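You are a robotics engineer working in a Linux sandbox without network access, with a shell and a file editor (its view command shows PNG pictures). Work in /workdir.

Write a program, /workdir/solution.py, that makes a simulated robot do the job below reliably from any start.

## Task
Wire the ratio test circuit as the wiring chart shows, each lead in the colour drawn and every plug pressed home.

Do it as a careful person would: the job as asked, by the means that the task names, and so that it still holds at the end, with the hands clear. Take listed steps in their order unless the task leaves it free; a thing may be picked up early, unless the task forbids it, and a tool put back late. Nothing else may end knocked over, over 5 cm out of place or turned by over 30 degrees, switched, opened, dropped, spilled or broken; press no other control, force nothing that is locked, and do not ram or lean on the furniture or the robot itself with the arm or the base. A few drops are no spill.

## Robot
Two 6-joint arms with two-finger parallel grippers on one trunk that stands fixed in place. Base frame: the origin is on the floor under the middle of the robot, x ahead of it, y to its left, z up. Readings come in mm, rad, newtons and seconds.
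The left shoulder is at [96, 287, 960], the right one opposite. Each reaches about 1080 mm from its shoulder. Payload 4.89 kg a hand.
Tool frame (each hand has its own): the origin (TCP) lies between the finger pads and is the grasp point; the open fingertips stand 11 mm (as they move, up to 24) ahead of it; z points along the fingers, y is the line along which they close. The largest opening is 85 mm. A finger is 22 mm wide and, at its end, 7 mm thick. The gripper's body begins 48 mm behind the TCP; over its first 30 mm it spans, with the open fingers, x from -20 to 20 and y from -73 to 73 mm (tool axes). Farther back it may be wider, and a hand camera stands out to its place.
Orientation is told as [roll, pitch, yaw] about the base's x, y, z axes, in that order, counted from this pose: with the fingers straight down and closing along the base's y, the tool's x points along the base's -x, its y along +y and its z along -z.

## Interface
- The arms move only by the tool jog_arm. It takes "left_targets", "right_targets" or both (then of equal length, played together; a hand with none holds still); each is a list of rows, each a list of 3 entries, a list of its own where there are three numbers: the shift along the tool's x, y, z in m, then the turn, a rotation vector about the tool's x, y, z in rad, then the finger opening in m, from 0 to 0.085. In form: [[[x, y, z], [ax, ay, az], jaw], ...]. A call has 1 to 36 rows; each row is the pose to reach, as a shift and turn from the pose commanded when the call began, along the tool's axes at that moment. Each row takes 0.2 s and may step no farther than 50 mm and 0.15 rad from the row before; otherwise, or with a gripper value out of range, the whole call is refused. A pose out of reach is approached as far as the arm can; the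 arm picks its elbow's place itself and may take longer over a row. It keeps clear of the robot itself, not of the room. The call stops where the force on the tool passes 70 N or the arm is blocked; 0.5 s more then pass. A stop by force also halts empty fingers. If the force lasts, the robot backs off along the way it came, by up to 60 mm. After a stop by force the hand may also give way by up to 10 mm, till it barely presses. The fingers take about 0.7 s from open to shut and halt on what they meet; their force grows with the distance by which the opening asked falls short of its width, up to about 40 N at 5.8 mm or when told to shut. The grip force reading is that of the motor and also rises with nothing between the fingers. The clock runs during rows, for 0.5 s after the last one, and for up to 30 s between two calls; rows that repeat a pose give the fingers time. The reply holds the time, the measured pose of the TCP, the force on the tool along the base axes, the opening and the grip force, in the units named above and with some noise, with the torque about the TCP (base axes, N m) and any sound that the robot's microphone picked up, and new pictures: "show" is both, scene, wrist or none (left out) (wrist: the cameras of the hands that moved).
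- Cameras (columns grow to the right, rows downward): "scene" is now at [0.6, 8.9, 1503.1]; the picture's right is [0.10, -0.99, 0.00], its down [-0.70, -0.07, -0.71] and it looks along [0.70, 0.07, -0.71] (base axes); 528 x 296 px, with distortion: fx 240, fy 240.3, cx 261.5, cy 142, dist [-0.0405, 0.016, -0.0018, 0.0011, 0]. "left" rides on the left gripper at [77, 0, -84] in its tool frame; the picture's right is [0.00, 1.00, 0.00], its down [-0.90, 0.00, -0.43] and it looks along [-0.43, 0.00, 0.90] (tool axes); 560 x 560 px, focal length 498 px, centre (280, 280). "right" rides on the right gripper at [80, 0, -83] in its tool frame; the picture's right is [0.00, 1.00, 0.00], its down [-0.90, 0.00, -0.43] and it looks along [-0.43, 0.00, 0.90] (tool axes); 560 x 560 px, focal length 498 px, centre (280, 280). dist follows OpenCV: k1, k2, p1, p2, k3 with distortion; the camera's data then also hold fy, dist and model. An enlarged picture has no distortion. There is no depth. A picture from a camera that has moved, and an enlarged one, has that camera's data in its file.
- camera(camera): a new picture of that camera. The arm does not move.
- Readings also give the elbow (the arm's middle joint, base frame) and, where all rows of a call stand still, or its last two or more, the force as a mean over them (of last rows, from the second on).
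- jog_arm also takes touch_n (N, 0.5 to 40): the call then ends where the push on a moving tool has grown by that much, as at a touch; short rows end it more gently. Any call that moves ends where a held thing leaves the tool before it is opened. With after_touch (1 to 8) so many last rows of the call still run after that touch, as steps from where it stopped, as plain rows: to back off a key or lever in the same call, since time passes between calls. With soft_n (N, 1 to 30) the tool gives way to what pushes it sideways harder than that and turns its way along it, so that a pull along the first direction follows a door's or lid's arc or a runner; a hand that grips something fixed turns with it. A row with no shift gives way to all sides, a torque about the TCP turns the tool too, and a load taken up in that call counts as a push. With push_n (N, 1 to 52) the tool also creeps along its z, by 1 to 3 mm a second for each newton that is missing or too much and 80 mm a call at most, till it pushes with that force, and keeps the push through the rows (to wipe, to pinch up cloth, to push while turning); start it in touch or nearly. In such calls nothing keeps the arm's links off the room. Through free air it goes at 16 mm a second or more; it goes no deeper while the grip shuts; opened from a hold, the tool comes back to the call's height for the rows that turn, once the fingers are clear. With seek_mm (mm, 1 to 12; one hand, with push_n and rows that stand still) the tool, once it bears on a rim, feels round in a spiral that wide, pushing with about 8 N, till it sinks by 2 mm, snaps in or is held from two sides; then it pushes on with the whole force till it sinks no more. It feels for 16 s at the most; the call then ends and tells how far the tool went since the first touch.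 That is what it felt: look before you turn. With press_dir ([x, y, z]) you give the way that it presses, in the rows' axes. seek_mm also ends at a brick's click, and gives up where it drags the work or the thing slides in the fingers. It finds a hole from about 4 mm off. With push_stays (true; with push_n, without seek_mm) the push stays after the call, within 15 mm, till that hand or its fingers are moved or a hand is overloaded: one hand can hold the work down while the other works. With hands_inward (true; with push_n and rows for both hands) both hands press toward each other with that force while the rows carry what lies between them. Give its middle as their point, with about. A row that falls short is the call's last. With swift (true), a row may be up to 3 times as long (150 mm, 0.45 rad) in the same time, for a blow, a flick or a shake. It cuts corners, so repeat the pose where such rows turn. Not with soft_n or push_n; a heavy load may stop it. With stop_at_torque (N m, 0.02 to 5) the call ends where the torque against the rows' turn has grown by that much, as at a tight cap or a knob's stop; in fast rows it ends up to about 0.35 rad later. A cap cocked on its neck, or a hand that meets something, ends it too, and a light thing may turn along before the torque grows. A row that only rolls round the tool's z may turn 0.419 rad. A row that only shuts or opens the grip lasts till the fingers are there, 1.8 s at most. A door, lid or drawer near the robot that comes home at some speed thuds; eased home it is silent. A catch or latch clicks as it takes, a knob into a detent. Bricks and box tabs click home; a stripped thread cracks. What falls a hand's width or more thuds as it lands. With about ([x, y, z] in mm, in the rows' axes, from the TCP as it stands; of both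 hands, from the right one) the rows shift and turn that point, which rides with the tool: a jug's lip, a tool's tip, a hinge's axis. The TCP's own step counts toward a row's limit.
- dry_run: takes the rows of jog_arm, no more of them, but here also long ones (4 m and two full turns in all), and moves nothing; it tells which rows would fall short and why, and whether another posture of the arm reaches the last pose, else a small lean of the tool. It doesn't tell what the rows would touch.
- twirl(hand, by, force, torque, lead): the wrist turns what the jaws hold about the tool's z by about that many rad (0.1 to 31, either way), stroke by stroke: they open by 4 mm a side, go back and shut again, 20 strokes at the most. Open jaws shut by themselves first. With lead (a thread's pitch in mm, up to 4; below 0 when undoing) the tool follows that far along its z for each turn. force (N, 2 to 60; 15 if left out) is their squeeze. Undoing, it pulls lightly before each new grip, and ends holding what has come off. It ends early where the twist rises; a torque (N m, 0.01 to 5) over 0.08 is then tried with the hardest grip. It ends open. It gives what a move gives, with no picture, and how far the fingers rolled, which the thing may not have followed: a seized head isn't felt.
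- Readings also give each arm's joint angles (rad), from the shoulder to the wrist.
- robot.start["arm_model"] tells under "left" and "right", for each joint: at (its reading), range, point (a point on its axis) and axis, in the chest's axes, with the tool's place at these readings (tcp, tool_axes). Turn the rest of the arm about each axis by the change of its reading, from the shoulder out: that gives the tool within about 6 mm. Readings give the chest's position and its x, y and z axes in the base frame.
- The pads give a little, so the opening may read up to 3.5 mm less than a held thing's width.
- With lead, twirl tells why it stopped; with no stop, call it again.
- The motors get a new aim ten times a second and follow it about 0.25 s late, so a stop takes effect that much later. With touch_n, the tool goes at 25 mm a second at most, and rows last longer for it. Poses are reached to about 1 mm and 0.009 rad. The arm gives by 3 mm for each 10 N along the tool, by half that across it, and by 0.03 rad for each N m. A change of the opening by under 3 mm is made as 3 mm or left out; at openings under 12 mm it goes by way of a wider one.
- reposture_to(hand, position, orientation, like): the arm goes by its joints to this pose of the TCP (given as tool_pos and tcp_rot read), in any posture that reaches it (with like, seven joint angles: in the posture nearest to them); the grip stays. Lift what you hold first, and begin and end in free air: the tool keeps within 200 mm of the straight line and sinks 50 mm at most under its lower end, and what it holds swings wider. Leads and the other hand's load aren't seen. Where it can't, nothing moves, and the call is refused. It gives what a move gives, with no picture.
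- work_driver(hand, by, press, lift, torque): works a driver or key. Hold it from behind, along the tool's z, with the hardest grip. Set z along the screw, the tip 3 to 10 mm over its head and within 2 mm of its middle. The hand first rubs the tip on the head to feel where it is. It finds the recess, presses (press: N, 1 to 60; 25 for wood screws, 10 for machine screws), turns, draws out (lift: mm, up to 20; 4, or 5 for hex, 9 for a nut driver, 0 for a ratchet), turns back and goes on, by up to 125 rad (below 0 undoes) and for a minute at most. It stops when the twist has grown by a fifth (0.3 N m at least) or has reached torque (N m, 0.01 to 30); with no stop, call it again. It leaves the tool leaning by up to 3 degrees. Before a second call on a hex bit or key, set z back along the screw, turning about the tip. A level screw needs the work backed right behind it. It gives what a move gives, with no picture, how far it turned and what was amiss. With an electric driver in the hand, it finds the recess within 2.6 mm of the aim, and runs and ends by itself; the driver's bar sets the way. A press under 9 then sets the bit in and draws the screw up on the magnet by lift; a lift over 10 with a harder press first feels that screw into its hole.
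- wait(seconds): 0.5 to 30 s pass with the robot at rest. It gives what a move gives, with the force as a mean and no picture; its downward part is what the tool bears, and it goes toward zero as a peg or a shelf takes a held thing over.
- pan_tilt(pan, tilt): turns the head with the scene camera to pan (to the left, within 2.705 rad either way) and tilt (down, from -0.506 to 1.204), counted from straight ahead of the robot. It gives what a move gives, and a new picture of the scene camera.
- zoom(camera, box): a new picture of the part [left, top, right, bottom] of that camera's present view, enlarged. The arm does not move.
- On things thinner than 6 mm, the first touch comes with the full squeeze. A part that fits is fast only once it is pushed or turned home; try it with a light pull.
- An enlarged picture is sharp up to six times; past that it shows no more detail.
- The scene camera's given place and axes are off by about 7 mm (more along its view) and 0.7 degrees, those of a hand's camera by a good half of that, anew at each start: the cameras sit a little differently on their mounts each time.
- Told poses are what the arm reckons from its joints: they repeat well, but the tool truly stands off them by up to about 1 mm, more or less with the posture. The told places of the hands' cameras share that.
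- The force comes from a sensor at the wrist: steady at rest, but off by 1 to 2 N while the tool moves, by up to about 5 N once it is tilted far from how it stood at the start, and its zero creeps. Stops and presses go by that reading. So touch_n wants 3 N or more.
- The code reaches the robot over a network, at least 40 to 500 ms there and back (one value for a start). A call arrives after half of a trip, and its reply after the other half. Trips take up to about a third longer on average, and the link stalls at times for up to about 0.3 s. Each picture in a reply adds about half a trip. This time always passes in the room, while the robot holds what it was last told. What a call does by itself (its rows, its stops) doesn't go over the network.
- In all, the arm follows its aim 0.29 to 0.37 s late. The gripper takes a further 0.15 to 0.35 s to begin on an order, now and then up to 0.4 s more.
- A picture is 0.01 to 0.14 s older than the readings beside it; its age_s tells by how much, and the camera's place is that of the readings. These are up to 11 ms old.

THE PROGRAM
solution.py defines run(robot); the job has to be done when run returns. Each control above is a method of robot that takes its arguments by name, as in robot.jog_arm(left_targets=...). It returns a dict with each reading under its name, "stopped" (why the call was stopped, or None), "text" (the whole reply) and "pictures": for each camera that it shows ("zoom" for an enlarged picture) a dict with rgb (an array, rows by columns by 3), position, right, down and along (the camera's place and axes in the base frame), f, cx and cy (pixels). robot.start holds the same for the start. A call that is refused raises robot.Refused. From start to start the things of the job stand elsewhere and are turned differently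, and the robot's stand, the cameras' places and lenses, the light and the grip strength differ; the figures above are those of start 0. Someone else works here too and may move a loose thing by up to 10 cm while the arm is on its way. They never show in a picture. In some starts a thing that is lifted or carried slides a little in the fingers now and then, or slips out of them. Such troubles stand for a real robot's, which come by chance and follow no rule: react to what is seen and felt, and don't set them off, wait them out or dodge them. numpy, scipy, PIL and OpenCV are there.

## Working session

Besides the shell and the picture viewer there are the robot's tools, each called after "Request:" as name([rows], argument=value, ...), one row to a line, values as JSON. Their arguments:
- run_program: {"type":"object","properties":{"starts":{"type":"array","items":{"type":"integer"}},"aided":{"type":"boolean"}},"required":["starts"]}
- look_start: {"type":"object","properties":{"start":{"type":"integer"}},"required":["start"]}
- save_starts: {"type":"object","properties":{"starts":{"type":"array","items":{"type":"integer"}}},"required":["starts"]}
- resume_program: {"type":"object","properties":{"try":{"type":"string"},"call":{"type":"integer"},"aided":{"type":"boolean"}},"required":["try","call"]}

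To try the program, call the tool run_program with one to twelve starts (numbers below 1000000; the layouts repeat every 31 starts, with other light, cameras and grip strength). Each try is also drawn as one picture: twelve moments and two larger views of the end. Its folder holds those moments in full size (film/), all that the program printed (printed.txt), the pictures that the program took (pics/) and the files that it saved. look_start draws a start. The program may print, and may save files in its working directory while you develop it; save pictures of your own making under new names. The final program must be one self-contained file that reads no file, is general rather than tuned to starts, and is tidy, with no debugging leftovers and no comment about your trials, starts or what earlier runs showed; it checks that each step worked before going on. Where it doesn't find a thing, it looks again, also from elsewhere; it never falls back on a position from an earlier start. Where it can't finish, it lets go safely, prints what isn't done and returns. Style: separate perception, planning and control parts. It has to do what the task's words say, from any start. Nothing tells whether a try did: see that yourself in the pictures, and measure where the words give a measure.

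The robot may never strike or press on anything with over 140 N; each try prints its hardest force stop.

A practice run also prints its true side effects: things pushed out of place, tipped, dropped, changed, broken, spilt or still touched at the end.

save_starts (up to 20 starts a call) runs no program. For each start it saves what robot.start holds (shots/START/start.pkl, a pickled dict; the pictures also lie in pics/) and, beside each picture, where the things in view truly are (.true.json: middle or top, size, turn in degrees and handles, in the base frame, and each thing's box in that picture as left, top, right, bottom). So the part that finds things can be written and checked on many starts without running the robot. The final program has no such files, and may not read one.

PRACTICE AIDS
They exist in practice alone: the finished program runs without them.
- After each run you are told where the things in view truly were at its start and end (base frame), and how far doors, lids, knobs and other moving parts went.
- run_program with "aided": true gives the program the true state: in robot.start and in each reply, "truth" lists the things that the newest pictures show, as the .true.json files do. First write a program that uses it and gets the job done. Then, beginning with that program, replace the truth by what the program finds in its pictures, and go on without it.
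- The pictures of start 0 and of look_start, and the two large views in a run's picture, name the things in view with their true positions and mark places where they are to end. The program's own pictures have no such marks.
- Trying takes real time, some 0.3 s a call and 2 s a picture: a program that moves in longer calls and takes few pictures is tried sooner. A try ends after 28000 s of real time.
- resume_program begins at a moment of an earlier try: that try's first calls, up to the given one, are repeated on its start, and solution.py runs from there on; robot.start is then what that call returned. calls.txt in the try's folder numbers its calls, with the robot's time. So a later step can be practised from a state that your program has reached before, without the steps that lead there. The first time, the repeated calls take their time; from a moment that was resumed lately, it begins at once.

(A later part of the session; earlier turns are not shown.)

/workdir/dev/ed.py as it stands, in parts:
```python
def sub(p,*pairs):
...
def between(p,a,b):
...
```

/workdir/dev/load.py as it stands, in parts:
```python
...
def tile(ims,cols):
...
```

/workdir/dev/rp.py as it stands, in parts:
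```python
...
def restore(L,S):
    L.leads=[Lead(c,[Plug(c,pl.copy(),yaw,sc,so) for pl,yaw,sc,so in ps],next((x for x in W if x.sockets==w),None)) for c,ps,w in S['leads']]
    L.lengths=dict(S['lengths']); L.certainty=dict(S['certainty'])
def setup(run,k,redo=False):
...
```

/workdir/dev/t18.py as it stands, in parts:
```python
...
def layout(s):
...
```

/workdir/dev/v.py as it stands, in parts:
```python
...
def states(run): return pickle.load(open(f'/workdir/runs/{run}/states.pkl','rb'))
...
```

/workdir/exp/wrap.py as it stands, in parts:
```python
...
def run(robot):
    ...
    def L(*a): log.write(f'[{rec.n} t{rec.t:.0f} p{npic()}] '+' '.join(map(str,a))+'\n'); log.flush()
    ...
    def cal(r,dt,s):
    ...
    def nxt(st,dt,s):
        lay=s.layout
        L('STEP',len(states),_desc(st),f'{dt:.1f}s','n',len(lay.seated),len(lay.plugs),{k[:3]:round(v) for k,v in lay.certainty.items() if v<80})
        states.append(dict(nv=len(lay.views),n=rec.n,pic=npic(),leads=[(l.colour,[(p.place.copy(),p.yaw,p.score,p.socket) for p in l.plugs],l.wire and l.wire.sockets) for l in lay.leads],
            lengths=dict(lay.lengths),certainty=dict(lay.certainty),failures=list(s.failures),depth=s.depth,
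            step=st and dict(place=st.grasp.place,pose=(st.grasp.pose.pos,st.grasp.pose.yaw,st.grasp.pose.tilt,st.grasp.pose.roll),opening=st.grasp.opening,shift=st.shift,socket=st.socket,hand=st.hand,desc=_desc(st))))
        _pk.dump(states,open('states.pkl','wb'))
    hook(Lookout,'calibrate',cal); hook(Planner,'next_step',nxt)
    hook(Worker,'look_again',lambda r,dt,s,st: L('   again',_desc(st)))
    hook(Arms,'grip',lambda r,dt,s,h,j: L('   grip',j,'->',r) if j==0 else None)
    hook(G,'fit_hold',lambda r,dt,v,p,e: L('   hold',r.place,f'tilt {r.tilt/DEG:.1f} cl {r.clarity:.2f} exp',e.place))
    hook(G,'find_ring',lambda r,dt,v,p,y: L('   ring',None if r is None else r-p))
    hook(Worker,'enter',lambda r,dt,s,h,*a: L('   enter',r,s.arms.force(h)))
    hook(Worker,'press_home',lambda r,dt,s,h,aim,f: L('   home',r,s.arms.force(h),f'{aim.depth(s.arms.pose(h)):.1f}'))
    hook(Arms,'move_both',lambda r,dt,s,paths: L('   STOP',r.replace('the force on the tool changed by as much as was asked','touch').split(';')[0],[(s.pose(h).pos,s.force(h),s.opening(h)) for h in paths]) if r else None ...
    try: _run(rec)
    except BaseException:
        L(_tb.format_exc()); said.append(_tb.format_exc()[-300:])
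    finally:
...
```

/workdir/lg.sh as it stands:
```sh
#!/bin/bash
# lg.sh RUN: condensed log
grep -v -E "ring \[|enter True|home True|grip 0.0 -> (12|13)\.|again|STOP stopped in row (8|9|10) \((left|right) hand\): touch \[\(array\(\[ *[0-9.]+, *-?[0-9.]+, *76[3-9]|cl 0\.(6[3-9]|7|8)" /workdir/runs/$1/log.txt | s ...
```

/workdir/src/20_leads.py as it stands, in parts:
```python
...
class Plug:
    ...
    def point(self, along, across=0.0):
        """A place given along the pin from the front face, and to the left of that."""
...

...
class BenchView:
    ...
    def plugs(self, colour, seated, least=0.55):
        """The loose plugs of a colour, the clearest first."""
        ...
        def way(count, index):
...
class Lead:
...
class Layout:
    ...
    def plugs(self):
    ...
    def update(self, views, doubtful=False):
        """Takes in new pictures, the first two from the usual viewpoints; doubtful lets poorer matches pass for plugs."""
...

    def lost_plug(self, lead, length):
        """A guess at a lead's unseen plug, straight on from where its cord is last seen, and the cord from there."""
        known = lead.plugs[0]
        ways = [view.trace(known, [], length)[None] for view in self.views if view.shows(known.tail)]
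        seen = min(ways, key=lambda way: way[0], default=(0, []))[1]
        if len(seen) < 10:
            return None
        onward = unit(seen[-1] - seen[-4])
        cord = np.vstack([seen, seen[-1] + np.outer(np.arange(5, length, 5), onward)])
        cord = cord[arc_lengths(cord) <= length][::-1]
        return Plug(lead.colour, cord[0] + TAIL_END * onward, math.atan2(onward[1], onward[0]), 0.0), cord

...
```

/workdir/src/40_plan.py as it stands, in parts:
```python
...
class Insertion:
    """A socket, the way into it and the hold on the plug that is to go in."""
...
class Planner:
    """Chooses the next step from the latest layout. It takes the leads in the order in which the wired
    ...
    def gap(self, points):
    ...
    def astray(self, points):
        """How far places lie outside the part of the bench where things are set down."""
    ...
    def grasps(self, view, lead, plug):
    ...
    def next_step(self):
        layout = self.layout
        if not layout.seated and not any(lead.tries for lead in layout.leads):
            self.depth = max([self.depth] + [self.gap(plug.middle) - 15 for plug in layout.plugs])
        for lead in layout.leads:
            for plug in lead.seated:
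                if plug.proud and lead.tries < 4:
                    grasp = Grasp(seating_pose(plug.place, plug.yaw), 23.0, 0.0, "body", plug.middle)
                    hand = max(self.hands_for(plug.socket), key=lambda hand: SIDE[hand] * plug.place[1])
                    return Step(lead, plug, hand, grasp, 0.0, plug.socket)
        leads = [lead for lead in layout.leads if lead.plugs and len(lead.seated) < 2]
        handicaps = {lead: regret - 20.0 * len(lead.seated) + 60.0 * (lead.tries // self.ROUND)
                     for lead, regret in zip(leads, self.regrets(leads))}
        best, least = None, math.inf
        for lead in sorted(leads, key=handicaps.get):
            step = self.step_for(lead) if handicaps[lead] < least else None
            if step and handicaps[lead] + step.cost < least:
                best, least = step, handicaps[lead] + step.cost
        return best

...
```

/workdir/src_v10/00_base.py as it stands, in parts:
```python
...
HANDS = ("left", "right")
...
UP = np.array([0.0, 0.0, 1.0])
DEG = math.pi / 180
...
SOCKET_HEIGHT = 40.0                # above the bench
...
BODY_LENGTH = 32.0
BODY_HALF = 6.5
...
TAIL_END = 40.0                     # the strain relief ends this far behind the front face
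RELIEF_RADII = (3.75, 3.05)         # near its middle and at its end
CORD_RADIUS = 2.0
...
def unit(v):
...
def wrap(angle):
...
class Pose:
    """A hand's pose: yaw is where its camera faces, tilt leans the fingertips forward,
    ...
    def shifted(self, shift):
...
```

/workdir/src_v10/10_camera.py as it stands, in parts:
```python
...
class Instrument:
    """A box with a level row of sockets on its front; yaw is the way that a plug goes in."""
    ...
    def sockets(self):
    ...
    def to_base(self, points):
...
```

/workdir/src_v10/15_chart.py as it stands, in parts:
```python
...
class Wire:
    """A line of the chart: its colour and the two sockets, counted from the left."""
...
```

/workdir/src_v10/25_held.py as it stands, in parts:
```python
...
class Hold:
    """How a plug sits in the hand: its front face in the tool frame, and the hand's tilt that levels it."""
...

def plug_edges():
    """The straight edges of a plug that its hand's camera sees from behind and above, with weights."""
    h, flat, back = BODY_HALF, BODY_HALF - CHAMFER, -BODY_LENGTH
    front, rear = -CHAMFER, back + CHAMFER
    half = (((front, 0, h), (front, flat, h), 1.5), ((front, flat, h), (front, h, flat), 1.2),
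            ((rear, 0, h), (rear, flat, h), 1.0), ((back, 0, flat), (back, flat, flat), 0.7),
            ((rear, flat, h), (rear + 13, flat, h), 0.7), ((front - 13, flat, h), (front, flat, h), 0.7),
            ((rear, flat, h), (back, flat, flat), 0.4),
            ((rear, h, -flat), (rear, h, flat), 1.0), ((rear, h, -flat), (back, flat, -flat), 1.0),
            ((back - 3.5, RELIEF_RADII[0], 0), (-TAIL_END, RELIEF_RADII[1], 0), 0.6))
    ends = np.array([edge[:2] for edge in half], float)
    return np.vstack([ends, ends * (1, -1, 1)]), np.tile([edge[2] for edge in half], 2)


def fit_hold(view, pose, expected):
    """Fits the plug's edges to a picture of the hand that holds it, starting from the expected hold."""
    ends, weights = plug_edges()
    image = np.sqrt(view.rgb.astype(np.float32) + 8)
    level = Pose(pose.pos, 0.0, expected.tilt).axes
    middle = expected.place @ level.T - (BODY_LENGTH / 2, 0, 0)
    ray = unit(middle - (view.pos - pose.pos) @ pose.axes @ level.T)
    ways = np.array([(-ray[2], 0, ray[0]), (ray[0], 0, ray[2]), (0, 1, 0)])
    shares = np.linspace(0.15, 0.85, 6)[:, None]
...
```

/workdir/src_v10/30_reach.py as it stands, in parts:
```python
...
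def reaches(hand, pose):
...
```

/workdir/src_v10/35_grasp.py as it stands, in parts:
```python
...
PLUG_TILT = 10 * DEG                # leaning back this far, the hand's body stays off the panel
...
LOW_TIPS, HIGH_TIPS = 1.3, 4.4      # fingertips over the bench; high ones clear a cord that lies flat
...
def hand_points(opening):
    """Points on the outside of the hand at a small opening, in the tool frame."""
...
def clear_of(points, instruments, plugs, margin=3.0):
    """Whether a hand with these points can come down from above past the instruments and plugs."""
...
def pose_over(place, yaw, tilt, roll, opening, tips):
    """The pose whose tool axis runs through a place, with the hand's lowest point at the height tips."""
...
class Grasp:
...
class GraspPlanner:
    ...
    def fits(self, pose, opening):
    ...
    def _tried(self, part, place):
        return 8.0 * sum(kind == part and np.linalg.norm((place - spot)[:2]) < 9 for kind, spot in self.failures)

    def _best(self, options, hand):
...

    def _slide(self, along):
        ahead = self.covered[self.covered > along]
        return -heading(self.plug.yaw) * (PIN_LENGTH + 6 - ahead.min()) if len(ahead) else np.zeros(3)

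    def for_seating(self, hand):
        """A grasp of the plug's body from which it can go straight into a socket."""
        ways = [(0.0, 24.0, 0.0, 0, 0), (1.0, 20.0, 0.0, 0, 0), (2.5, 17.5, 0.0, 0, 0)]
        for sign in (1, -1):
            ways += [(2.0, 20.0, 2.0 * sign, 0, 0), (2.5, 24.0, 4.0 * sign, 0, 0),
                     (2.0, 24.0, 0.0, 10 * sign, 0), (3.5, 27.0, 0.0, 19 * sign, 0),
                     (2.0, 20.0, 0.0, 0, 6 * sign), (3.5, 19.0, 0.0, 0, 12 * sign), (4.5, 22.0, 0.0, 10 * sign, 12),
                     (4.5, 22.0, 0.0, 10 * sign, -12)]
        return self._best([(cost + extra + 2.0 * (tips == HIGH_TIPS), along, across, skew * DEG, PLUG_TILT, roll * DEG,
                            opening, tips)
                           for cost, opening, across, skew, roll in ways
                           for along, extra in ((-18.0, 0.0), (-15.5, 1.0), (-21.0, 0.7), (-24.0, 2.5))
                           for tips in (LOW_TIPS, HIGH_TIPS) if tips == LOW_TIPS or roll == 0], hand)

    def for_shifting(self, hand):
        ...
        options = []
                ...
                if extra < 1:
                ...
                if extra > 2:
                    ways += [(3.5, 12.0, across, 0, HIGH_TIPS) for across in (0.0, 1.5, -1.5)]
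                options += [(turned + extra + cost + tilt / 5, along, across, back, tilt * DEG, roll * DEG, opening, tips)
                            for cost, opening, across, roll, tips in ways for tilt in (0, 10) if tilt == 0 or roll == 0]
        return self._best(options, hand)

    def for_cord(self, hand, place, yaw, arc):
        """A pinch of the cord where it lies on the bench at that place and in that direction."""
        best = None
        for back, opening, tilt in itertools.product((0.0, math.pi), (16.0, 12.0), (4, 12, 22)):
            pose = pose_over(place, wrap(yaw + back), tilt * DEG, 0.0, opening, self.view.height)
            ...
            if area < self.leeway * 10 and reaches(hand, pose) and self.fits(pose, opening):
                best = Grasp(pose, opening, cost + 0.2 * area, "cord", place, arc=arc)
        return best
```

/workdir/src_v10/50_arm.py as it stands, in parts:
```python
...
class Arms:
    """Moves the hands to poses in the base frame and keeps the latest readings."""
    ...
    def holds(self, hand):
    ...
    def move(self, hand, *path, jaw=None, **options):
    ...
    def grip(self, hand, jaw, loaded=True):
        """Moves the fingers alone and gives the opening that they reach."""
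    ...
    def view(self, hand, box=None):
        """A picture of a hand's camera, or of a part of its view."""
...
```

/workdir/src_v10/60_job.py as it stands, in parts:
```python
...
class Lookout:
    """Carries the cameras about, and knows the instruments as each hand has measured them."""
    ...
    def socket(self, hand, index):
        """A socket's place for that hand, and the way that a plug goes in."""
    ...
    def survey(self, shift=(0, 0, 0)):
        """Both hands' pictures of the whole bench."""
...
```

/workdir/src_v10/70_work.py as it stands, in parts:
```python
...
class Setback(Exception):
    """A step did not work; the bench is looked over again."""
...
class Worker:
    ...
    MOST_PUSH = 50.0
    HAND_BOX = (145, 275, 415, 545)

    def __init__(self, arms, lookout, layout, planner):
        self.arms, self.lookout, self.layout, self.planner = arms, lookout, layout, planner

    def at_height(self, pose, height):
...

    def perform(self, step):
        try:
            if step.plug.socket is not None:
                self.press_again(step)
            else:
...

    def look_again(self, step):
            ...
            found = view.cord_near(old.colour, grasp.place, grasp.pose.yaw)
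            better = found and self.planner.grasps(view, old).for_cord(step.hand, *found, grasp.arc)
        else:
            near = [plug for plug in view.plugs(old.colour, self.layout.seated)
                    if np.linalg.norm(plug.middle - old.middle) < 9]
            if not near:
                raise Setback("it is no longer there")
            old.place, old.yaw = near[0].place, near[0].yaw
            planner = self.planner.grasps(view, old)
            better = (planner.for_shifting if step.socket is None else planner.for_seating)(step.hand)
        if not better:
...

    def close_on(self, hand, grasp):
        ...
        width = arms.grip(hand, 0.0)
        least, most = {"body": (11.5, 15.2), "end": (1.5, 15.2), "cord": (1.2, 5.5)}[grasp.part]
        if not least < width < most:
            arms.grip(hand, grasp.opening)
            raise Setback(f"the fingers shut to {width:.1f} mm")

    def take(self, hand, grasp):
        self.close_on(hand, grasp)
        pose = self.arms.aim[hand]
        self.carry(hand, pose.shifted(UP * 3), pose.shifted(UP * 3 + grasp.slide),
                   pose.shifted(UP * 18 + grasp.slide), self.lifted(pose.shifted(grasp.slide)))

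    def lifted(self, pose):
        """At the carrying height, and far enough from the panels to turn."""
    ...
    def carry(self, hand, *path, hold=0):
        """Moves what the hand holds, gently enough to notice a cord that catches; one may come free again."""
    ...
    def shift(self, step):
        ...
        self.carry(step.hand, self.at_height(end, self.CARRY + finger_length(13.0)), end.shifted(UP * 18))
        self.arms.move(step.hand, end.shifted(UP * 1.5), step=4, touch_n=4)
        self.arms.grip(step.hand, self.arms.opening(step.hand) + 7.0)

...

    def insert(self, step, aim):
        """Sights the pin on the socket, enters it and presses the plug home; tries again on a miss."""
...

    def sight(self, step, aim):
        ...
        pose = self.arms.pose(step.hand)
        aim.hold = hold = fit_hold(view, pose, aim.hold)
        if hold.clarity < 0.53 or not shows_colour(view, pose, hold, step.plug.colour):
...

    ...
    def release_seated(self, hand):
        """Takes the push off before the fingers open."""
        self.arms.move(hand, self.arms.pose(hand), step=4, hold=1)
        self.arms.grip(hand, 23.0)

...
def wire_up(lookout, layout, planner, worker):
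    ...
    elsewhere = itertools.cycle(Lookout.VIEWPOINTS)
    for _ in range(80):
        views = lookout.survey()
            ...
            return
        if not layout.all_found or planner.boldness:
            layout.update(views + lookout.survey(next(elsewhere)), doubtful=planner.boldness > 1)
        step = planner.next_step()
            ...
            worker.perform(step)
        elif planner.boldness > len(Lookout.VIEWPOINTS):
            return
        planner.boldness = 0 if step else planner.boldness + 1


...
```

```bash
cd /workdir && diff -q src src_v10; sed -n 183,285p src/40_plan.py
```

```text
Files src/20_leads.py and src_v10/20_leads.py differ
Files src/40_plan.py and src_v10/40_plan.py differ
        return [starting_with(k, frozenset()) - rest(frozenset()) for k in range(len(leads))]

    def cord_of(self, lead, plug):
        twin = lead.twin(plug)
        ways = best_view(self.layout.views, plug.middle).trace(plug, [twin] if twin else [], self.cord_length(lead.colour))
        return (ways[twin] if twin and ways[twin][0] < 25 else ways[None])[1]

    def shiftings(self, lead, plug, cord):
        """Ways to move a plug to where it can be taken: by itself, or by its cord."""
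        view, arcs = best_view(self.layout.views, plug.middle), arc_lengths(cord)
        planner, steps = self.grasps(view, lead, plug), []
        for hand in HANDS:
            grasps = [planner.for_shifting(hand) if plug in lead.plugs else None]
            for k in range(4, len(cord) - 3, 2):
                if arcs[k] > self.cord_length(lead.colour) - 120 or len(grasps) > 8:
                    break
                found = view.cord_near(plug.colour, cord[k], math.atan2(*(cord[k + 2] - cord[k - 2])[1::-1]))
                if found and self.gap(found[0]) < self.depth + 15:
                    grasps += filter(None, [planner.for_cord(hand, *found, arcs[k])])
            for grasp in filter(None, grasps):
                steps += filter(None, [self.shifting(lead, plug, hand, grasp, cord[arcs < grasp.arc + 50])])
        return steps

    def clearance(self, plug, cord):
        """A function that tells how far places are from everything but this plug and stretch of its cord."""
        low = np.r_[self.sockets[:, 0].min() - 360, self.sockets[:, 1].min() - 200]
        high = self.sockets[:, :2].max(0) + (0, 200)
        cell = 2.5
        grid = np.dstack([*np.meshgrid(*(np.arange(a, b, cell) for a, b in zip(low, high)), indexing="ij")])
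        points = np.dstack([grid, np.full(grid.shape[:2], bench_height(self.instruments) + 4.0)])
        views = self.layout.views
        nearest = np.argmin([np.abs(points[..., 1] - view.view.pos[1]) for view in views], 0)
        full = (np.choose(nearest, [view.at(sum(view.solid.values()), points) for view in views]) > 0.5).astype(np.uint8)

        def draw(line, width, value):
            cells = np.round((line[:, :2] - low) / cell)[:, ::-1].astype(np.int32)
            cv2.polylines(full, [cells], False, value, round(width / cell))

        draw(cord, 10, 0)
        draw(plug.point(np.array([PIN_LENGTH - 6, -TAIL_END])), 22, 0)
        for other in self.layout.plugs:
            if other is not plug:
                draw(other.point(np.array([0, -TAIL_END])), 13 if other.socket is None else 45, 1)
        distances = ndimage.distance_transform_edt(1 - full) * cell
        return lambda places: ndimage.map_coordinates(distances, np.moveaxis((places[..., :2] - low) / cell, -1, 0),
                                                      order=1, mode="nearest")

    def shifting(self, lead, plug, hand, grasp, cord, least=25.0):
        """The best move with this grasp. A plug follows the hand as one piece with it, or
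        trails behind it on a longer stretch of cord."""
        shifts = np.array([far * heading(way * DEG) for far in (*np.arange(least, 120, 15), 130, 150, 175, 200, 230)
                           for way in range(0, 360, 15)])
        twists = np.zeros(len(shifts))
        if grasp.part != "cord":
            shifts, twists = np.tile(shifts, (5, 1)), np.repeat(np.array([0, 40, -40, 80, -80]) * DEG, len(shifts))
        ends = grasp.place + shifts
        if grasp.arc < 45:
            offset = (plug.middle - grasp.place)[None, :2]
            middles, yaws = laid_out(offset, ends, twists)[:, 0], plug.yaw + twists
        else:
            middles, link = np.tile(plug.middle, (len(ends), 1)), 0.95 * grasp.arc + TAIL_END - BODY_LENGTH / 2
            for share in np.linspace(0.05, 1, 20):
                away = (middles - grasp.place - share * shifts) * (1, 1, 0)
                middles -= away * np.maximum(1 - link / np.linalg.norm(away, axis=1), 0)[:, None]
            turned = np.minimum(np.linalg.norm(middles - plug.middle, axis=1) / 40, 1)
            yaws = plug.yaw + turned * wrap(np.arctan2(away[:, 1], away[:, 0]) - plug.yaw)
        clearance = self.clearance(plug, cord)
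        room = clearance(laid_out(patch((-16, 16), (0, 0), 8), middles, yaws)).min(1)
        gaps, travel = self.gap(middles), np.linalg.norm(shifts, axis=1)
        costs = (0.9 * np.maximum(22 - room, 0) + 0.12 * np.maximum(40 - room, 0)
                 + 0.4 * np.maximum(12 - clearance(ends), 0)
                 + 0.5 * np.maximum(45 + 30 * np.abs(np.sin(yaws)) - gaps, 0) + 0.03 * np.maximum(100 - gaps, 0)
                 + 0.025 * travel + 1.5 * np.abs(twists) + 4.0 * (np.abs(wrap(yaws)) > 125 * DEG)
                 + 20.0 * (np.linalg.norm(middles - plug.middle, axis=1) < least - 1))
        costs += 0.1 * self.astray(middles)
        inside = ((self.gap(ends) < self.depth) & (self.gap(ends) > 50)
                  & (self.astray(middles) <= max(0.0, self.astray(plug.middle) - 50)))
        twin = lead.twin(plug)
        if twin is not None:
            spare = self.cord_length(lead.colour) - grasp.arc - np.linalg.norm(ends - twin.tail, axis=1)
            costs += 0.05 * np.maximum(60 - spare, 0)
            if twin.socket is not None:
                inside &= spare > 35
        hands = {h for socket in self.free_sockets(lead) for h in self.hands_for(socket)}
        for k in sorted(np.nonzero(inside)[0], key=lambda k: costs[k])[:150]:
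            pose = moved_pose(grasp, shifts[k], twists[k])
            again = seating_pose(middles[k] + 16 * heading(yaws[k]), yaws[k])
            if (reaches(hand, pose) and abs(reachable_yaw(hand, pose) - reachable_yaw(hand, grasp.pose)) < math.pi
                    and any(reaches(h, again) for h in hands)
                    and clear_of(pose.to_base(hand_points(grasp.opening)), self.instruments, self.layout.seated)):
                doubt = 0.0 if grasp.part != "cord" else 2.0 + 0.02 * grasp.arc
                across = max(0.0, -SIDE[hand] * grasp.place[1])
                return Step(lead, plug, hand, grasp, 8.0 + grasp.cost + doubt + 0.01 * across + costs[k],
                            None, shifts[k], twists[k])
        return None


def moved_pose(grasp, shift, twist):
    """The hand's pose after a shift of the place that it holds and a turn about the upright there."""
    pose = grasp.pose
    return Pose(grasp.place + shift + turn(2, twist) @ (pose.pos - grasp.place), pose.yaw + twist, pose.tilt, pose.roll)
```

```bash
cd /workdir && python3 - <<'E'
import sys; sys.path.insert(0,'dev')
from ed import *
sub('src/40_plan.py',
("""            if step and handicaps[lead] + step.cost < least:
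                best, least = step, handicaps[lead] + step.cost
""","""            if step and handicaps[lead] + 0.3 * step.cost < least:
                best, least = step, handicaps[lead] + 0.3 * step.cost
"""),
("regret - 20.0 * len(lead.seated)","regret - 12.0 * len(lead.seated)"),
("""        if grasp.arc < 45:
""","""        inside = (self.gap(ends) < self.depth) & (self.gap(ends) > 50)
        if grasp.arc < 55:
"""),
("""            middles, link = np.tile(plug.middle, (len(ends), 1)), 0.95 * grasp.arc + TAIL_END - BODY_LENGTH / 2
""","""            inside &= shifts @ (grasp.place - plug.middle) > 0
            middles, link = np.tile(plug.middle, (len(ends), 1)), np.linalg.norm(grasp.place - plug.middle) - 15
"""),
("""        inside = ((self.gap(ends) < self.depth) & (self.gap(ends) > 50)
                  & (self.astray(middles) <= max(0.0, self.astray(plug.middle) - 50)))
""","""        inside &= self.astray(middles) <= max(0.0, self.astray(plug.middle) - 50)
"""),
("def shifting(self, lead, plug, hand, grasp, cord, least=25.0):","def shifting(self, lead, plug, hand, grasp, cord):"),
("np.arange(least, 120, 15)","np.arange(25, 120, 15)"),
("axis=1) < least - 1))","axis=1) < 24))"),
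("""trails behind it on a longer stretch of cord.""","""trails behind it when pulled by a longer stretch of cord."""),
)
sub('src/35_grasp.py',
("""        return 8.0 * sum(kind == part and np.linalg.norm((place - spot)[:2]) < 9 for kind, spot in self.failures)
""","""        return 8.0 * sum(kind == part and np.linalg.norm((place - spot)[:2]) < 9 for kind, spot in self.failures) ** 2
"""),
("(-15.5, 1.0)","(-16.5, 1.0)"),
("""                    ways += [(3.5, 12.0, across, 0, HIGH_TIPS) for across in (0.0, 1.5, -1.5)]
                options += [(turned + extra + cost + tilt / 5, along, across, back, tilt * DEG, roll * DEG, opening, tips)
""","""                    ways += [(2.0 + 1.5 * (tips == HIGH_TIPS), 12.0, across, 0, tips)
                             for across in (0.0, 1.5, -1.5) for tips in (LOW_TIPS, HIGH_TIPS)]
                    ways = [(cost + 4.0 * (tips == HIGH_TIPS), *way, tips) for cost, *way, tips in ways]
                options += [(turned + extra + cost + tilt / 5, along, across, back, tilt * DEG, roll * DEG, opening, tips)
"""),
("""        best = None
        for back, opening, tilt in""","""        best, slide = None, unit((place - self.plug.middle) * (1, 1, 0)) * np.linalg.norm(self._slide(-TAIL_END))
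        for back, opening, tilt in"""),
("""                best = Grasp(pose, opening, cost + 0.2 * area, "cord", place, arc=arc)
""","""                free = self.fits(pose.shifted(slide + UP * 8), 2 * CORD_RADIUS)
                best = Grasp(pose, opening, cost + 0.2 * area, "cord", place, slide * free, arc)
"""),
("""    def _slide(self, along):
""","""    def _slide(self, along):
        \"\"\"The way back that draws the plug out from under what lies over it ahead of a place.\"\"\"
"""),
)
sub('src/25_held.py',
("def plug_edges():","def plug_edges(on_edge):"),
("""    half = (((front, 0, h), (front, flat, h), 1.5),""","""    if on_edge:
        h, flat, corner = (h + flat) / math.sqrt(2), (h - flat) / math.sqrt(2), flat * math.sqrt(2)
        half = (((front, 0, h), (front, flat, h), 1.0), ((front, flat, h), (front, h, flat), 1.5),
                ((rear, flat, h), (rear, h, flat), 0.8), ((back, 0, corner), (back, corner, 0), 0.7),
                ((rear, flat, h), (rear + 13, flat, h), 0.5), ((front - 13, flat, h), (front, flat, h), 0.5),
                ((rear, h, -flat), (rear, h, flat), 0.7), ((rear, h, -flat), (back, corner, 0), 0.7),
                ((back - 3.5, RELIEF_RADII[0], 0), (-TAIL_END, RELIEF_RADII[1], 0), 0.6))
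    else:
      half = (((front, 0, h), (front, flat, h), 1.5),"""),
("def fit_hold(view, pose, expected):","def fit_hold(view, pose, expected, on_edge):"),
("plug_edges()\n","plug_edges(on_edge)\n"),
)
sub('src/70_work.py',
("""    HAND_BOX = (145, 275, 415, 545)
""","""    HAND_BOX = (145, 275, 415, 545)
    ON_EDGE = (16.8, 18.9)          # the opening on a plug that its cord has rolled on to an edge
    WIDTHS = {"body": ((11.5, 15.2), ON_EDGE), "end": ((1.5, 15.2), ON_EDGE), "cord": ((1.2, 5.5),)}
"""),
("""    def perform(self, step):
        try:
""","""    def perform(self, step):
        step.lead.tries += 1
        try:
"""),
("self.planner.grasps(view, old).for_cord","self.planner.grasps(view, step.lead, old).for_cord"),
("""            near = [plug for plug in view.plugs(old.colour, self.layout.seated)
                    if np.linalg.norm(plug.middle - old.middle) < 9]
            if not near:
                raise Setback("it is no longer there")
            old.place, old.yaw = near[0].place, near[0].yaw
            planner = self.planner.grasps(view, old)
""","""            found = self.layout.found_again(old, view)
            if not found:
                raise Setback("it is no longer there")
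            old.place, old.yaw = found.place, found.yaw
            planner = self.planner.grasps(view, step.lead, old)
"""),
("""        least, most = {"body": (11.5, 15.2), "end": (1.5, 15.2), "cord": (1.2, 5.5)}[grasp.part]
        if not least < width < most:
""","""        if not any(least < width < most for least, most in self.WIDTHS[grasp.part]):
"""),
("""        pose = self.arms.aim[hand]
        self.carry(hand, pose.shifted(UP * 3), pose.shifted(UP * 3 + grasp.slide),
                   pose.shifted(UP * 18 + grasp.slide), self.lifted(pose.shifted(grasp.slide)))
""","""        pose = self.arms.aim[hand].shifted(UP * (8 if grasp.part == "cord" else 3))
        out = pose.shifted(grasp.slide)
        self.carry(hand, pose, out, out.shifted(UP * 15), self.lifted(out))
"""),
(between('src/70_work.py',"        self.arms.move(step.hand, end.shifted(UP * 1.5)","    def insert("),
'''        self.set_down(step.hand, end.shifted(UP * 1.5))

    def set_down(self, hand, pose):
        """Lowers what the hand holds to a pose, or till it rests on something, and lets go of it."""
        if self.arms.move(hand, pose, step=4, touch_n=4):
            self.arms.move(hand, pose, step=4, touch_n=4)
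        self.arms.grip(hand, self.arms.opening(hand) + 7.0)

    def put_back(self, step, start):
        """Takes a plug that did not go into its socket back the way it came, and lays it on a free place."""
        self.carry(step.hand, self.lifted(self.arms.aim[step.hand]), start)
        spot = self.planner.shifting(step.lead, step.plug, step.hand, step.grasp,
                                     step.plug.point(np.array([0.0, -2 * TAIL_END])))
        if spot is not None:
            self.shift(spot)

    def let_go(self, hand):
        """Sets down whatever the hand still holds, opens it and takes it up out of the way."""
        arms = self.arms
        if arms.holds(hand):
            pose = arms.pose(hand)
            low = pose_over(pose.pos, pose.yaw, pose.tilt, pose.roll, 13.0, self.lookout.bench + HIGH_TIPS)
            self.set_down(hand, pose.shifted(UP * min(0.0, low.pos[2] - pose.pos[2])))
        if arms.jaw[hand] == 0.0:
            arms.grip(hand, 12.0)
        if arms.aim[hand].pos[2] < self.lookout.bench + self.CLEAR:
            self.withdraw(hand)

    def withdraw(self, hand):
        """Lifts the open hand. Where a lead hangs on it, it eases off, opens wider and wriggles."""
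        arms, low = self.arms, self.arms.aim[hand]
        away = np.array([-1.0, 0.0, 0.0]) * (self.planner.gap(low.pos) < 80)
        top = self.at_height(low.shifted(25 * away), self.CLEAR)
        stopped = arms.move(hand, low.shifted(UP * 20 + 2 * away), top, step=25, touch_n=self.MOST_PULL)
        for opening, twist in ((45.0, 0), (Arms.OPEN, 0), (Arms.OPEN, 35), (Arms.OPEN, -35), (30.0, 70), (30.0, -70)):
            if not stopped:
                return
            here = arms.aim[hand].pos
            eased = Pose(here - UP * np.clip(here[2] - low.pos[2] - 10, 0, 15), low.yaw + twist * DEG, low.tilt)
            if reaches(hand, eased) and clear_of(eased.to_base(hand_points(opening)), self.planner.instruments,
                                                 self.layout.seated):
                arms.move(hand, eased, jaw=opening, hold=3, touch_n=self.MOST_PULL)
            stopped = arms.move(hand, Pose(top.pos, arms.aim[hand].yaw, low.tilt), step=25, touch_n=self.MOST_PULL)

    def seat(self, step):
        hold = Hold((step.plug.place - step.grasp.pose.pos) @ step.grasp.pose.axes * (1, 0, 1), PLUG_TILT)
        aim = Insertion(*self.lookout.socket(step.hand, step.socket), hold)
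        start, over = self.arms.aim[step.hand], UP * (self.CARRY + BODY_HALF - SOCKET_HEIGHT)
        try:
            self.carry(step.hand, aim.pose(-45).shifted(over), aim.pose(-self.STANDOFF).shifted(over),
                       aim.pose(-self.STANDOFF), hold=2)
            self.insert(step, aim)
        except Setback as setback:
            if self.arms.holds(step.hand):
                print(f"{step.plug.colour} plug: {setback}")
                self.put_back(step, start)
                raise Setback("it is laid down again")
            raise
        self.release_seated(step.hand)
        step.plug.place, step.plug.yaw, step.plug.socket = self.planner.sockets[step.socket], aim.yaw, step.socket
        step.lead.wire = next(wire for wire in self.layout.wires if step.socket in wire.sockets)
        step.lead.tries = 0
        self.planner.failures.clear()
        print(f"{step.plug.colour} plug: seated in socket {step.socket + 1}")

'''),
("fit_hold(view, pose, aim.hold)","fit_hold(view, pose, aim.hold, self.arms.opening(step.hand) > self.ON_EDGE[0])"),
("self.arms.grip(hand, 23.0)","self.arms.grip(hand, max(23.0, self.arms.opening(hand) + 6.0))"),
("for _ in range(80):","for _ in range(120):"),
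("""planner.boldness:
            layout.update(views + lookout.survey(next(elsewhere)), doubtful=planner.boldness > 1)""",
"""planner.stuck:
            layout.update(views + lookout.survey(next(elsewhere)), doubtful=planner.stuck > 1)"""),
("elif planner.boldness >","elif planner.stuck >"),
("planner.boldness = 0 if step else planner.boldness + 1","planner.stuck = 0 if step else planner.stuck + 1"),
)
sub('src/20_leads.py',
("""    def lost_plug(self, lead, length):""","""    def found_again(self, plug, view):
        \"\"\"A loose plug in a closer picture, or None. One that lies on top of cords seems to have moved a little.\"\"\"
        for seen in view.plugs(plug.colour, self.seated):
            gaps = {other: np.linalg.norm(seen.middle - other.middle) for other in self.plugs if other.colour == plug.colour}
            if min(gaps, key=gaps.get) is plug and gaps[plug] < (25 if abs(wrap(seen.yaw - plug.yaw)) < 25 * DEG else 9):
                return seen
        return None

    def lost_plug(self, lead, length):"""))
sub('exp/wrap.py',("lambda r,dt,v,p,e: L('   hold'","lambda r,dt,v,p,e,oe: L('   hold'"),
("f'{dt:.1f}s','n',","f'{dt:.1f}s','try',st and st.lead.tries,'n',"),
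("failures=list(s.failures),","failures=list(s.failures),tries=[l.tries for l in lay.leads],"))
sub('dev/rp.py',("    L.lengths=dict(S['lengths'])","    for l,t in zip(L.leads,S.get('tries',[])): l.tries=t\n    L.lengths=dict(S['lengths'])"))
E
cat > dev/mkresume.py <<'E'
"""mkresume.py RUN STEP: writes exp/resume.py, which starts from that step's state; prints the call to resume at"""
import pickle,base64,sys,zlib
run,k=sys.argv[1],int(sys.argv[2])
S=pickle.load(open(f'/workdir/runs/{run}/states.pkl','rb'))[k]; C=pickle.load(open(f'/workdir/runs/{run}/cal.pkl','rb'))
blob=base64.b64encode(zlib.compress(pickle.dumps((S,C),protocol=2))).decode()
open('/workdir/exp/resume.py','w').write(f'''
import base64 as _b64, zlib as _zl, pickle as _pk0
_S,_C=_pk0.loads(_zl.decompress(_b64.b64decode("{blob}")))
_W=[Wire(c,k) for c,k in (('red',(0,4)),('blue',(1,5)),('blue',(2,6)),('black',(3,10)),('yellow',(7,11)),('red',(9,13)),('yellow',(12,14)),('green',(8,15)))]
def _cal(s):
    s.arms.mount=_C['mount']; s.seen_by={{h:[Instrument(*i) for i in _C['seen'][h]] for h in HANDS}}; s.instruments=[Instrument(*i) for i in _C['ins']]
Lookout.find_instruments=lambda s: None
Lookout.read_chart=lambda s: _W
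Lookout.calibrate=_cal
_pi=Planner.__init__
def _pinit(s,L,ins):
    _pi(s,L,ins); s.depth=_S['depth']
    L.leads=[Lead(c,[Plug(c,pl.copy(),yaw,sc,so) for pl,yaw,sc,so in ps],next((x for x in _W if x.sockets==w),None)) for c,ps,w in _S['leads']]
    L.lengths=dict(_S['lengths']); L.certainty=dict(_S['certainty'])
Planner.__init__=_pinit
''')
print('call',S['n'])
E
python3 dev/mkresume.py 010_start1 23 && ./build.sh exp/rec.py exp/resume.py exp/wrap.py; sed -n 376,382p runs/010_start1/calls.txt | cut -c1-120; cd dev; python3 t13.py 010_start1 4 12 13 23 32 33 | cut -c1-170; python3 t13.py 010_start5 7 18| cut -c1-170; python3 t13.py 010_start2 6 8 | cut -c1-170
```

```text
call 379
376 867.0 s jog_arm
377 869.4 s jog_arm
378 869.5 s camera
379 869.9 s camera
380 875.0 s jog_arm
381 875.1 s camera
382 880.7 s jog_arm
4 red@[ 748. -160.] right sock 13 cost 0.3 [body c0.0 x-18 arc0 o24 t10 r0 y100 z27 sl0] 3.2 1.7 {'red': 125, 'yellow': 90, 'green': 90, 'blue': 90, 'black': 90}
12 red@[658. 361.] left shift [55.  0.] tw 0 cost 18.4 [cord c0.7 x-139 arc180 o16 t4 r0 y-9 z25 sl0] 3.3 1.0 {'red': 90, 'yellow': 90, 'green': 90, 'blue': 90, 'black': 
13 red@[680. 396.] left shift [ 35. -20.] tw 0 cost 22.2 [end c13.2 x13 arc0 o18 t10 r0 y93 z30 sl0] 2.5 1.0 {'red': 90, 'yellow': 90, 'green': 90, 'blue': 90, 'black': 9
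23 red@[712. 200.] left sock 4 cost 5.0 [body c0.2 x-18 arc0 o24 t10 r0 y130 z27 sl0] 2.7 0.1 {'red': 90, 'yellow': 90, 'green': 90, 'blue': 90, 'black': 90}
32 blue@[832. 403.] left shift [-82.  22.] tw 0 cost 13.8 [cord c0.8 x-78 arc40 o16 t4 r0 y16 z25 sl63] 2.9 0.5 {'red': 90, 'yellow': 90, 'green': 90, 'blue': 90, 'black'
33 blue@[828. 382.] left shift [-34. 126.] tw 0 cost 15.6 [cord c0.5 x-128 arc91 o16 t4 r0 y1 z25 sl51] 4.6 0.9 {'red': 90, 'yellow': 90, 'green': 90, 'blue': 90, 'black'
7 blue@[738. 354.] left sock 5 cost 15.2 [body c3.1 x-18 arc0 o24 t10 r0 y-99 z30 sl0] 4.4 0.1 {'red': 90, 'yellow': 90, 'green': 90, 'blue': 90, 'black': 90}
18 green@[664.  92.] right sock 15 cost 4.4 [body c4.4 x-18 arc0 o24 t10 r0 y134 z30 sl0] 2.3 1.5 {'red': 90, 'yellow': 90, 'green': 90, 'blue': 90, 'black': 90}
6 yellow@[742.  11.] left sock 7 cost 0.5 [body c0.0 x-18 arc0 o24 t10 r0 y99 z27 sl0] 3.6 2.3 {'red': 90, 'yellow': 90, 'green': 90, 'blue': 90, 'black': 90}
8 yellow@[742.  11.] left sock 7 cost 0.4 [body c0.0 x-18 arc0 o24 t10 r0 y99 z27 sl0] 3.9 0.4 {'red': 90, 'yellow': 90, 'green': 90, 'blue': 90, 'black': 90}
```

Request:
resume_program(try="010_start1", call=377)

```text
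start 1: the program ran to its end; ended at 1791 s after 311 calls; force stops 0; side effects: none; picture: runs/011_start1/film.png
truly, at the start (base frame, mm): red patch lead middle [791.0, 381.0, 744.0]; red test plug middle [815.0, 257.0, 746.0], turned -179.0 degrees; red test plug middle [782.0, 269.0, 747.0], turned -168.0 degrees; black patch lead middle [584.0, 218.0, 741.0]; black test plug middle [659.0, 65.0, 746.0], turned -161.0 degrees; black test plug middle [617.0, 51.0, 746.0], turned -161.0 degrees; red patch lead middle [748.0, -272.0, 743.0]; red test plug middle [703.0, -158.0, 746.0], turned 12.0 degrees; red test plug middle [747.0, -151.0, 746.0], turned 10.0 degrees; blue patch lead middle [812.0, 54.0, 743.0]; blue test plug middle [842.0, -64.0, 746.0], turned -176.0 degrees; blue test plug middle [798.0, -66.0, 746.0], turned -176.0 degrees; blue patch lead middle [747.0, 359.0, 744.0]; blue test plug middle [733.0, 239.0, 746.0], turned 165.0 degrees; blue test plug middle [702.0, 247.0, 746.0], turned 167.0 degrees; yellow patch lead middle [815.0, -281.0, 743.0]
truly, at the end (base frame, mm): red patch lead middle [836.0, 302.0, 804.0]; red test plug middle [858.0, 420.0, 780.0], turned -90.0 degrees; red test plug middle [857.0, 210.0, 780.0], turned 90.0 degrees; black patch lead middle [769.0, 109.0, 759.0]; black test plug middle [858.0, -80.0, 780.0], turned -90.0 degrees; black test plug middle [858.0, 300.0, 780.0], turned -90.0 degrees; red patch lead middle [771.0, -95.0, 764.0]; red test plug middle [858.0, -200.0, 780.0], turned -90.0 degrees; red test plug middle [858.0, 10.0, 780.0], turned -90.0 degrees; blue patch lead middle [794.0, 241.0, 759.0]; blue test plug middle [857.0, 340.0, 780.0], turned -90.0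 degrees; blue test plug middle [858.0, 130.0, 780.0], turned -90.0 degrees; blue patch lead middle [808.0, 253.0, 768.0]; blue test plug middle [858.0, 380.0, 780.0], turned -90.0 degrees; blue test plug middle [858.0, 170.0, 780.0], turned -90.0 degrees; yellow patch lead middle [756.0, -227.0, 761.0]
17 steps 20 remarks; ["black plug: it can't be made out between the fingers", 'black plug: it is laid down again']
```

```bash
cd /workdir; ls runs/011_start1 runs/011_start1/pics | head -20; ls runs/011_start1/pics | wc -l; ./lg.sh 011_start1 | cut -c1-160
```

```text
runs/011_start1:
cal.pkl
calls.txt
film
film.png
log.txt
pics
printed.txt
rec.pkl
solution.py
states.pkl

runs/011_start1/pics:
428_left.json
428_left.png
429_right.json
429_right.png
431_left.json
431_left.png
439_zoom.json
140
[3 p2] STEP 0 red@[713. 200.] left sock 4 cost 5.1 [body c0.2 x-18 o24 t10 y130 z27] 0.0s try 0 n 9 16 {}
[9 p3] grip 0.0 -> 18.4
[12 p4] hold [-18.2 -0.4 21.5] tilt 9.1 cl 0.62 exp [-17.7 -0. 23.7]
[18 p4] >> red IN 5
[22 p6] STEP 1 black@[613. 56.] left sock 3 cost 0.4 [body c0.0 x-18 o24 t10 y-64 z27] 0.1s try 0 n 10 16 {}
[37 p8] >> black IN 4
[41 p10] STEP 2 black@[659. 87.] right sock 10 cost 0.0 [body c0.0 x-18 o24 t10 y-47 z27] 0.0s try 0 n 11 16 {}
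[50 p12] >> black plug: it can't be made out between the fingers
[58 p14] STEP 3 black@[683. 88.] right sock 10 cost 0.0 [body c0.0 x-18 o24 t10 y-44 z27] 0.0s try 1 n 11 16 {}
[67 p16] >> black plug: it can't be made out between the fingers
[75 p18] STEP 4 black@[710. 88.] right sock 10 cost 0.0 [body c0.0 x-18 o24 t10 y-44 z27] 0.0s try 2 n 11 16 {}
[84 p20] >> black plug: it sits badly in the fingers
[87 p20] STOP row 5 (right hand): touch [(([732. , 92.7, 776.3]), ([-0.2, 0. , 0.5]), 12.8)]
[88 p20] STOP row 2 (right hand): touch [(([732.3, 92.8, 776.2]), ([-0.3, 0.1, 0.2]), 12.8)]
[93 p22] STEP 5 black@[738. 89.] right sock 10 cost 0.0 [body c0.0 x-18 o24 t10 y-42 z27] 0.0s try 3 n 11 16 {}
[102 p24] >> black plug: it can't be made out between the fingers
[110 p26] STEP 6 black@[715. 83.] right sock 10 cost 3.5 [body c3.5 x-16 o24 t10 y-44 z27] 0.1s try 4 n 11 16 {}
[119 p28] >> black plug: it can't be made out between the fingers
[127 p30] STEP 7 black@[737. 86.] right sock 10 cost 5.0 [body c5.0 x-24 o24 t10 y-51 z27] 0.1s try 5 n 11 16 {}
[136 p32] >> black plug: it can't be made out between the fingers
[144 p34] STEP 8 black@[717. 74.] right sock 10 cost 3.5 [body c3.5 x-16 o24 t10 y-75 z27] 0.1s try 6 n 11 16 {}
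[153 p36] >> black plug: it can't be made out between the fingers
[161 p38] STEP 9 black@[746. 80.] right sock 10 cost 0.0 [body c0.0 x-18 o24 t10 y-74 z27] 0.0s try 7 n 11 16 {}
[170 p40] >> black plug: it can't be made out between the fingers
[178 p42] STEP 10 black@[726. 91.] right sock 10 cost 0.0 [body c0.0 x-18 o24 t10 y-74 z27] 0.0s try 8 n 11 16 {}
[187 p44] >> black plug: it can't be made out between the fingers
[195 p46] STEP 11 black@[751. 97.] left sock 10 cost 0.0 [body c0.0 x-18 o24 t10 y-67 z27] 0.0s try 9 n 11 16 {}
[204 p48] >> black plug: it can't be made out between the fingers
[212 p50] STEP 12 black@[729. 99.] left sock 10 cost 0.7 [body c0.7 x-21 o24 t10 y-72 z27] 0.0s try 10 n 11 16 {}
[228 p52] >> black IN 11
[232 p54] STEP 13 blue@[701. 306.] left sock 5 cost 0.2 [body c0.0 x-18 o24 t10 y136 z27] 0.1s try 0 n 12 16 {}
[247 p56] >> blue IN 6
[251 p58] STEP 14 blue@[699. 250.] left sock 1 cost 5.7 [body c0.0 x-18 o24 t10 y138 z27] 0.0s try 0 n 13 16 {}
[266 p60] >> blue IN 2
[270 p62] STEP 15 green@[598. -26.] right sock 15 cost 0.6 [body c0.0 x-18 o24 t10 y78 z27] 0.0s try 0 n 14 16 {}
[279 p64] hold [-19.3 -0.3 22.6] tilt 8.5 cl 0.62 exp [-17.7 0. 23.6]
[286 p64] >> green IN 16
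[290 p66] STEP 16 green@[647. -51.] left sock 8 cost 0.0 [body c0.0 x-18 o24 t10 y54 z27] 0.0s try 0 n 15 16 {}
[306 p68] >> green IN 9
[311 p70] END
```

```bash
cd /workdir && grep -E "hold|grip" runs/011_start1/log.txt | cut -c1-110 | head -34; cd dev; sed -n 40,80p load.py; cat t10.py
```

```text
[9 t886 p3]    grip 0.0 -> 18.4
[12 t897 p4]    hold [-18.2  -0.4  21.5] tilt 9.1 cl 0.62 exp [-17.7  -0.   23.7]
[28 t932 p7]    grip 0.0 -> 13.2
[31 t951 p8]    hold [-16.9  -0.9  24. ] tilt 11.4 cl 0.72 exp [-17.7   0.   23.6]
[47 t986 p11]    grip 0.0 -> 13.2
[50 t1002 p12]    hold [-16.5  -0.5  23.8] tilt 10.1 cl 0.72 exp [-17.7   0.   23.6]
[64 t1044 p15]    grip 0.0 -> 13.2
[67 t1060 p16]    hold [-16.9  -0.1  23.1] tilt 7.6 cl 0.72 exp [-17.7   0.   23.6]
[81 t1101 p19]    grip 0.0 -> 12.8
[84 t1116 p20]    hold [-16.9  -0.3  22.2] tilt -8.9 cl 0.63 exp [-17.7   0.   23.6]
[99 t1158 p23]    grip 0.0 -> 12.8
[102 t1172 p24]    hold [-15.9   0.2  22.7] tilt 10.0 cl 0.71 exp [-17.7  -0.   23.6]
[116 t1213 p27]    grip 0.0 -> 12.8
[119 t1228 p28]    hold [-14.4   0.   22.5] tilt 10.5 cl 0.73 exp [-16.2   0.   23.5]
[133 t1268 p31]    grip 0.0 -> 13.2
[136 t1282 p32]    hold [-16.3   0.1  22.2] tilt 10.2 cl 0.71 exp [-17.7  -0.   23.6]
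[150 t1324 p35]    grip 0.0 -> 12.8
[153 t1338 p36]    hold [-17.7  -0.1  23.6] tilt 10.2 cl 0.72 exp [-16.2  -0.   23.3]
[167 t1379 p39]    grip 0.0 -> 12.8
[170 t1393 p40]    hold [-16.9  -0.3  23. ] tilt 10.3 cl 0.73 exp [-17.7  -0.   23.6]
[184 t1434 p43]    grip 0.0 -> 12.8
[187 t1448 p44]    hold [-18.2  -0.1  23.4] tilt 10.0 cl 0.72 exp [-17.7  -0.   23.6]
[201 t1490 p47]    grip 0.0 -> 13.2
[204 t1505 p48]    hold [-17.2  -0.6  23.6] tilt 10.0 cl 0.71 exp [-17.7   0.   23.6]
[218 t1546 p51]    grip 0.0 -> 12.8
[221 t1561 p52]    hold [-20.5  -0.7  24.5] tilt 9.3 cl 0.64 exp [-20.7  -0.   24.1]
[238 t1600 p55]    grip 0.0 -> 13.2
[241 t1613 p56]    hold [-17.2  -0.7  23.3] tilt 12.4 cl 0.70 exp [-17.7   0.   23.6]
[257 t1649 p59]    grip 0.0 -> 13.2
[260 t1662 p60]    hold [-18.6  -0.4  24. ] tilt 13.7 cl 0.63 exp [-17.7  -0.   23.6]
[276 t1695 p63]    grip 0.0 -> 13.2
[279 t1716 p64]    hold [-19.3  -0.3  22.6] tilt 8.5 cl 0.62 exp [-17.7   0.   23.6]
[296 t1752 p67]    grip 0.0 -> 12.8
[299 t1766 p68]    hold [-18.7  -0.2  24.7] tilt 9.7 cl 0.68 exp [-17.7  -0.   23.6]
def draw_path(im,view,pts,z=1.0,col=(255,255,255)):
    cv2.polylines(im,[np.round((view.project(pts)*z+(z-1)/2)*16).astype(np.int32)],False,col,1,cv2.LINE_AA,4)
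def run_data(run):
    d=f'/workdir/runs/{run}'; cal=pickle.load(open(d+'/cal.pkl','rb'))
    return cal['mount'],{h:[Instrument(*i) for i in cal['seen'][h]] for h in HANDS},pickle.load(open(d+'/rec.pkl','rb'))
def pictures_of(run):
    """(file, call name, kwargs, latest readings) for each picture taken by a call"""
    rec=pickle.load(open(f'/workdir/runs/{run}/rec.pkl','rb')); files=pics(run)[3:]; out=[]; rd=dict(rec[0][2])
    for name,kw,r in rec[1:]:
        rd={**rd,**r}
        for k in r.get('pictures',{}): out.append((files[len(out)],name,kw,rd))
    return out
def pose_of(rd,h):
    return Pose.from_axes(rd[h+'_tool_pos'],Rotation.from_euler('xyz',rd[h+'_tcp_rot']).as_matrix()@TOOL_DOWN)
def draw_hold(im,view,pose,hold):
    ax=Pose(hold.place,0.0,hold.tilt).axes
    E=np.vstack([plug_edges()[0],[[(0,2,0),(18,2,0)],[(0,-2,0),(18,-2,0)],[(18,-2,0),(18,2,0)]]])
    px=view.project(pose.to_base(hold.place+E@ax))
    for a,b in np.round(px*16).astype(int): cv2.line(im,tuple(a),tuple(b),(255,0,255),1,cv2.LINE_AA,4)
from rp import *
import re
def holds(run):
    P=pictures_of(run); mount,seen,rec=run_data(run); out=[]
    for line in open(f'/workdir/runs/{run}/log.txt'):
        m=re.match(r'\[\d+ t\d+ p(\d+)\]\s+hold \[(.*?)\] tilt (\S+) cl (\S+) exp \[(.*?)\]',line)
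        if m:
            n=int(m[1]); f,name,kw,rd=P[n-1]; h=kw['camera']
            out.append((n,View(pic(f),mount[h]),pose_of(rd,h),Hold(np.array(m[5].split(),float),PLUG_TILT),float(m[4])))
    return out
if __name__=='__main__':
    ims=[]
    for run in sys.argv[2:]:
        for n,v,pose,exp,cl in holds(run):
            if cl<float(sys.argv[1]):
                H=fit_hold(v,pose,exp); im=v.rgb.copy(); draw_hold(im,v,pose,H); print(run,n,H.place,round(H.tilt/DEG,1),round(H.clarity,2),im.shape)
                h,w=im.shape[:2]; im=im[int(.15*h):int(.95*h),int(.3*w):int(.7*w)].copy(); cv2.putText(im,f'{run[9:]} p{n} {H.clarity:.2f}',(3,14),0,0.5,(255,0,255),1); ims.append(im)
    save('v.png',tile(ims,6))
```

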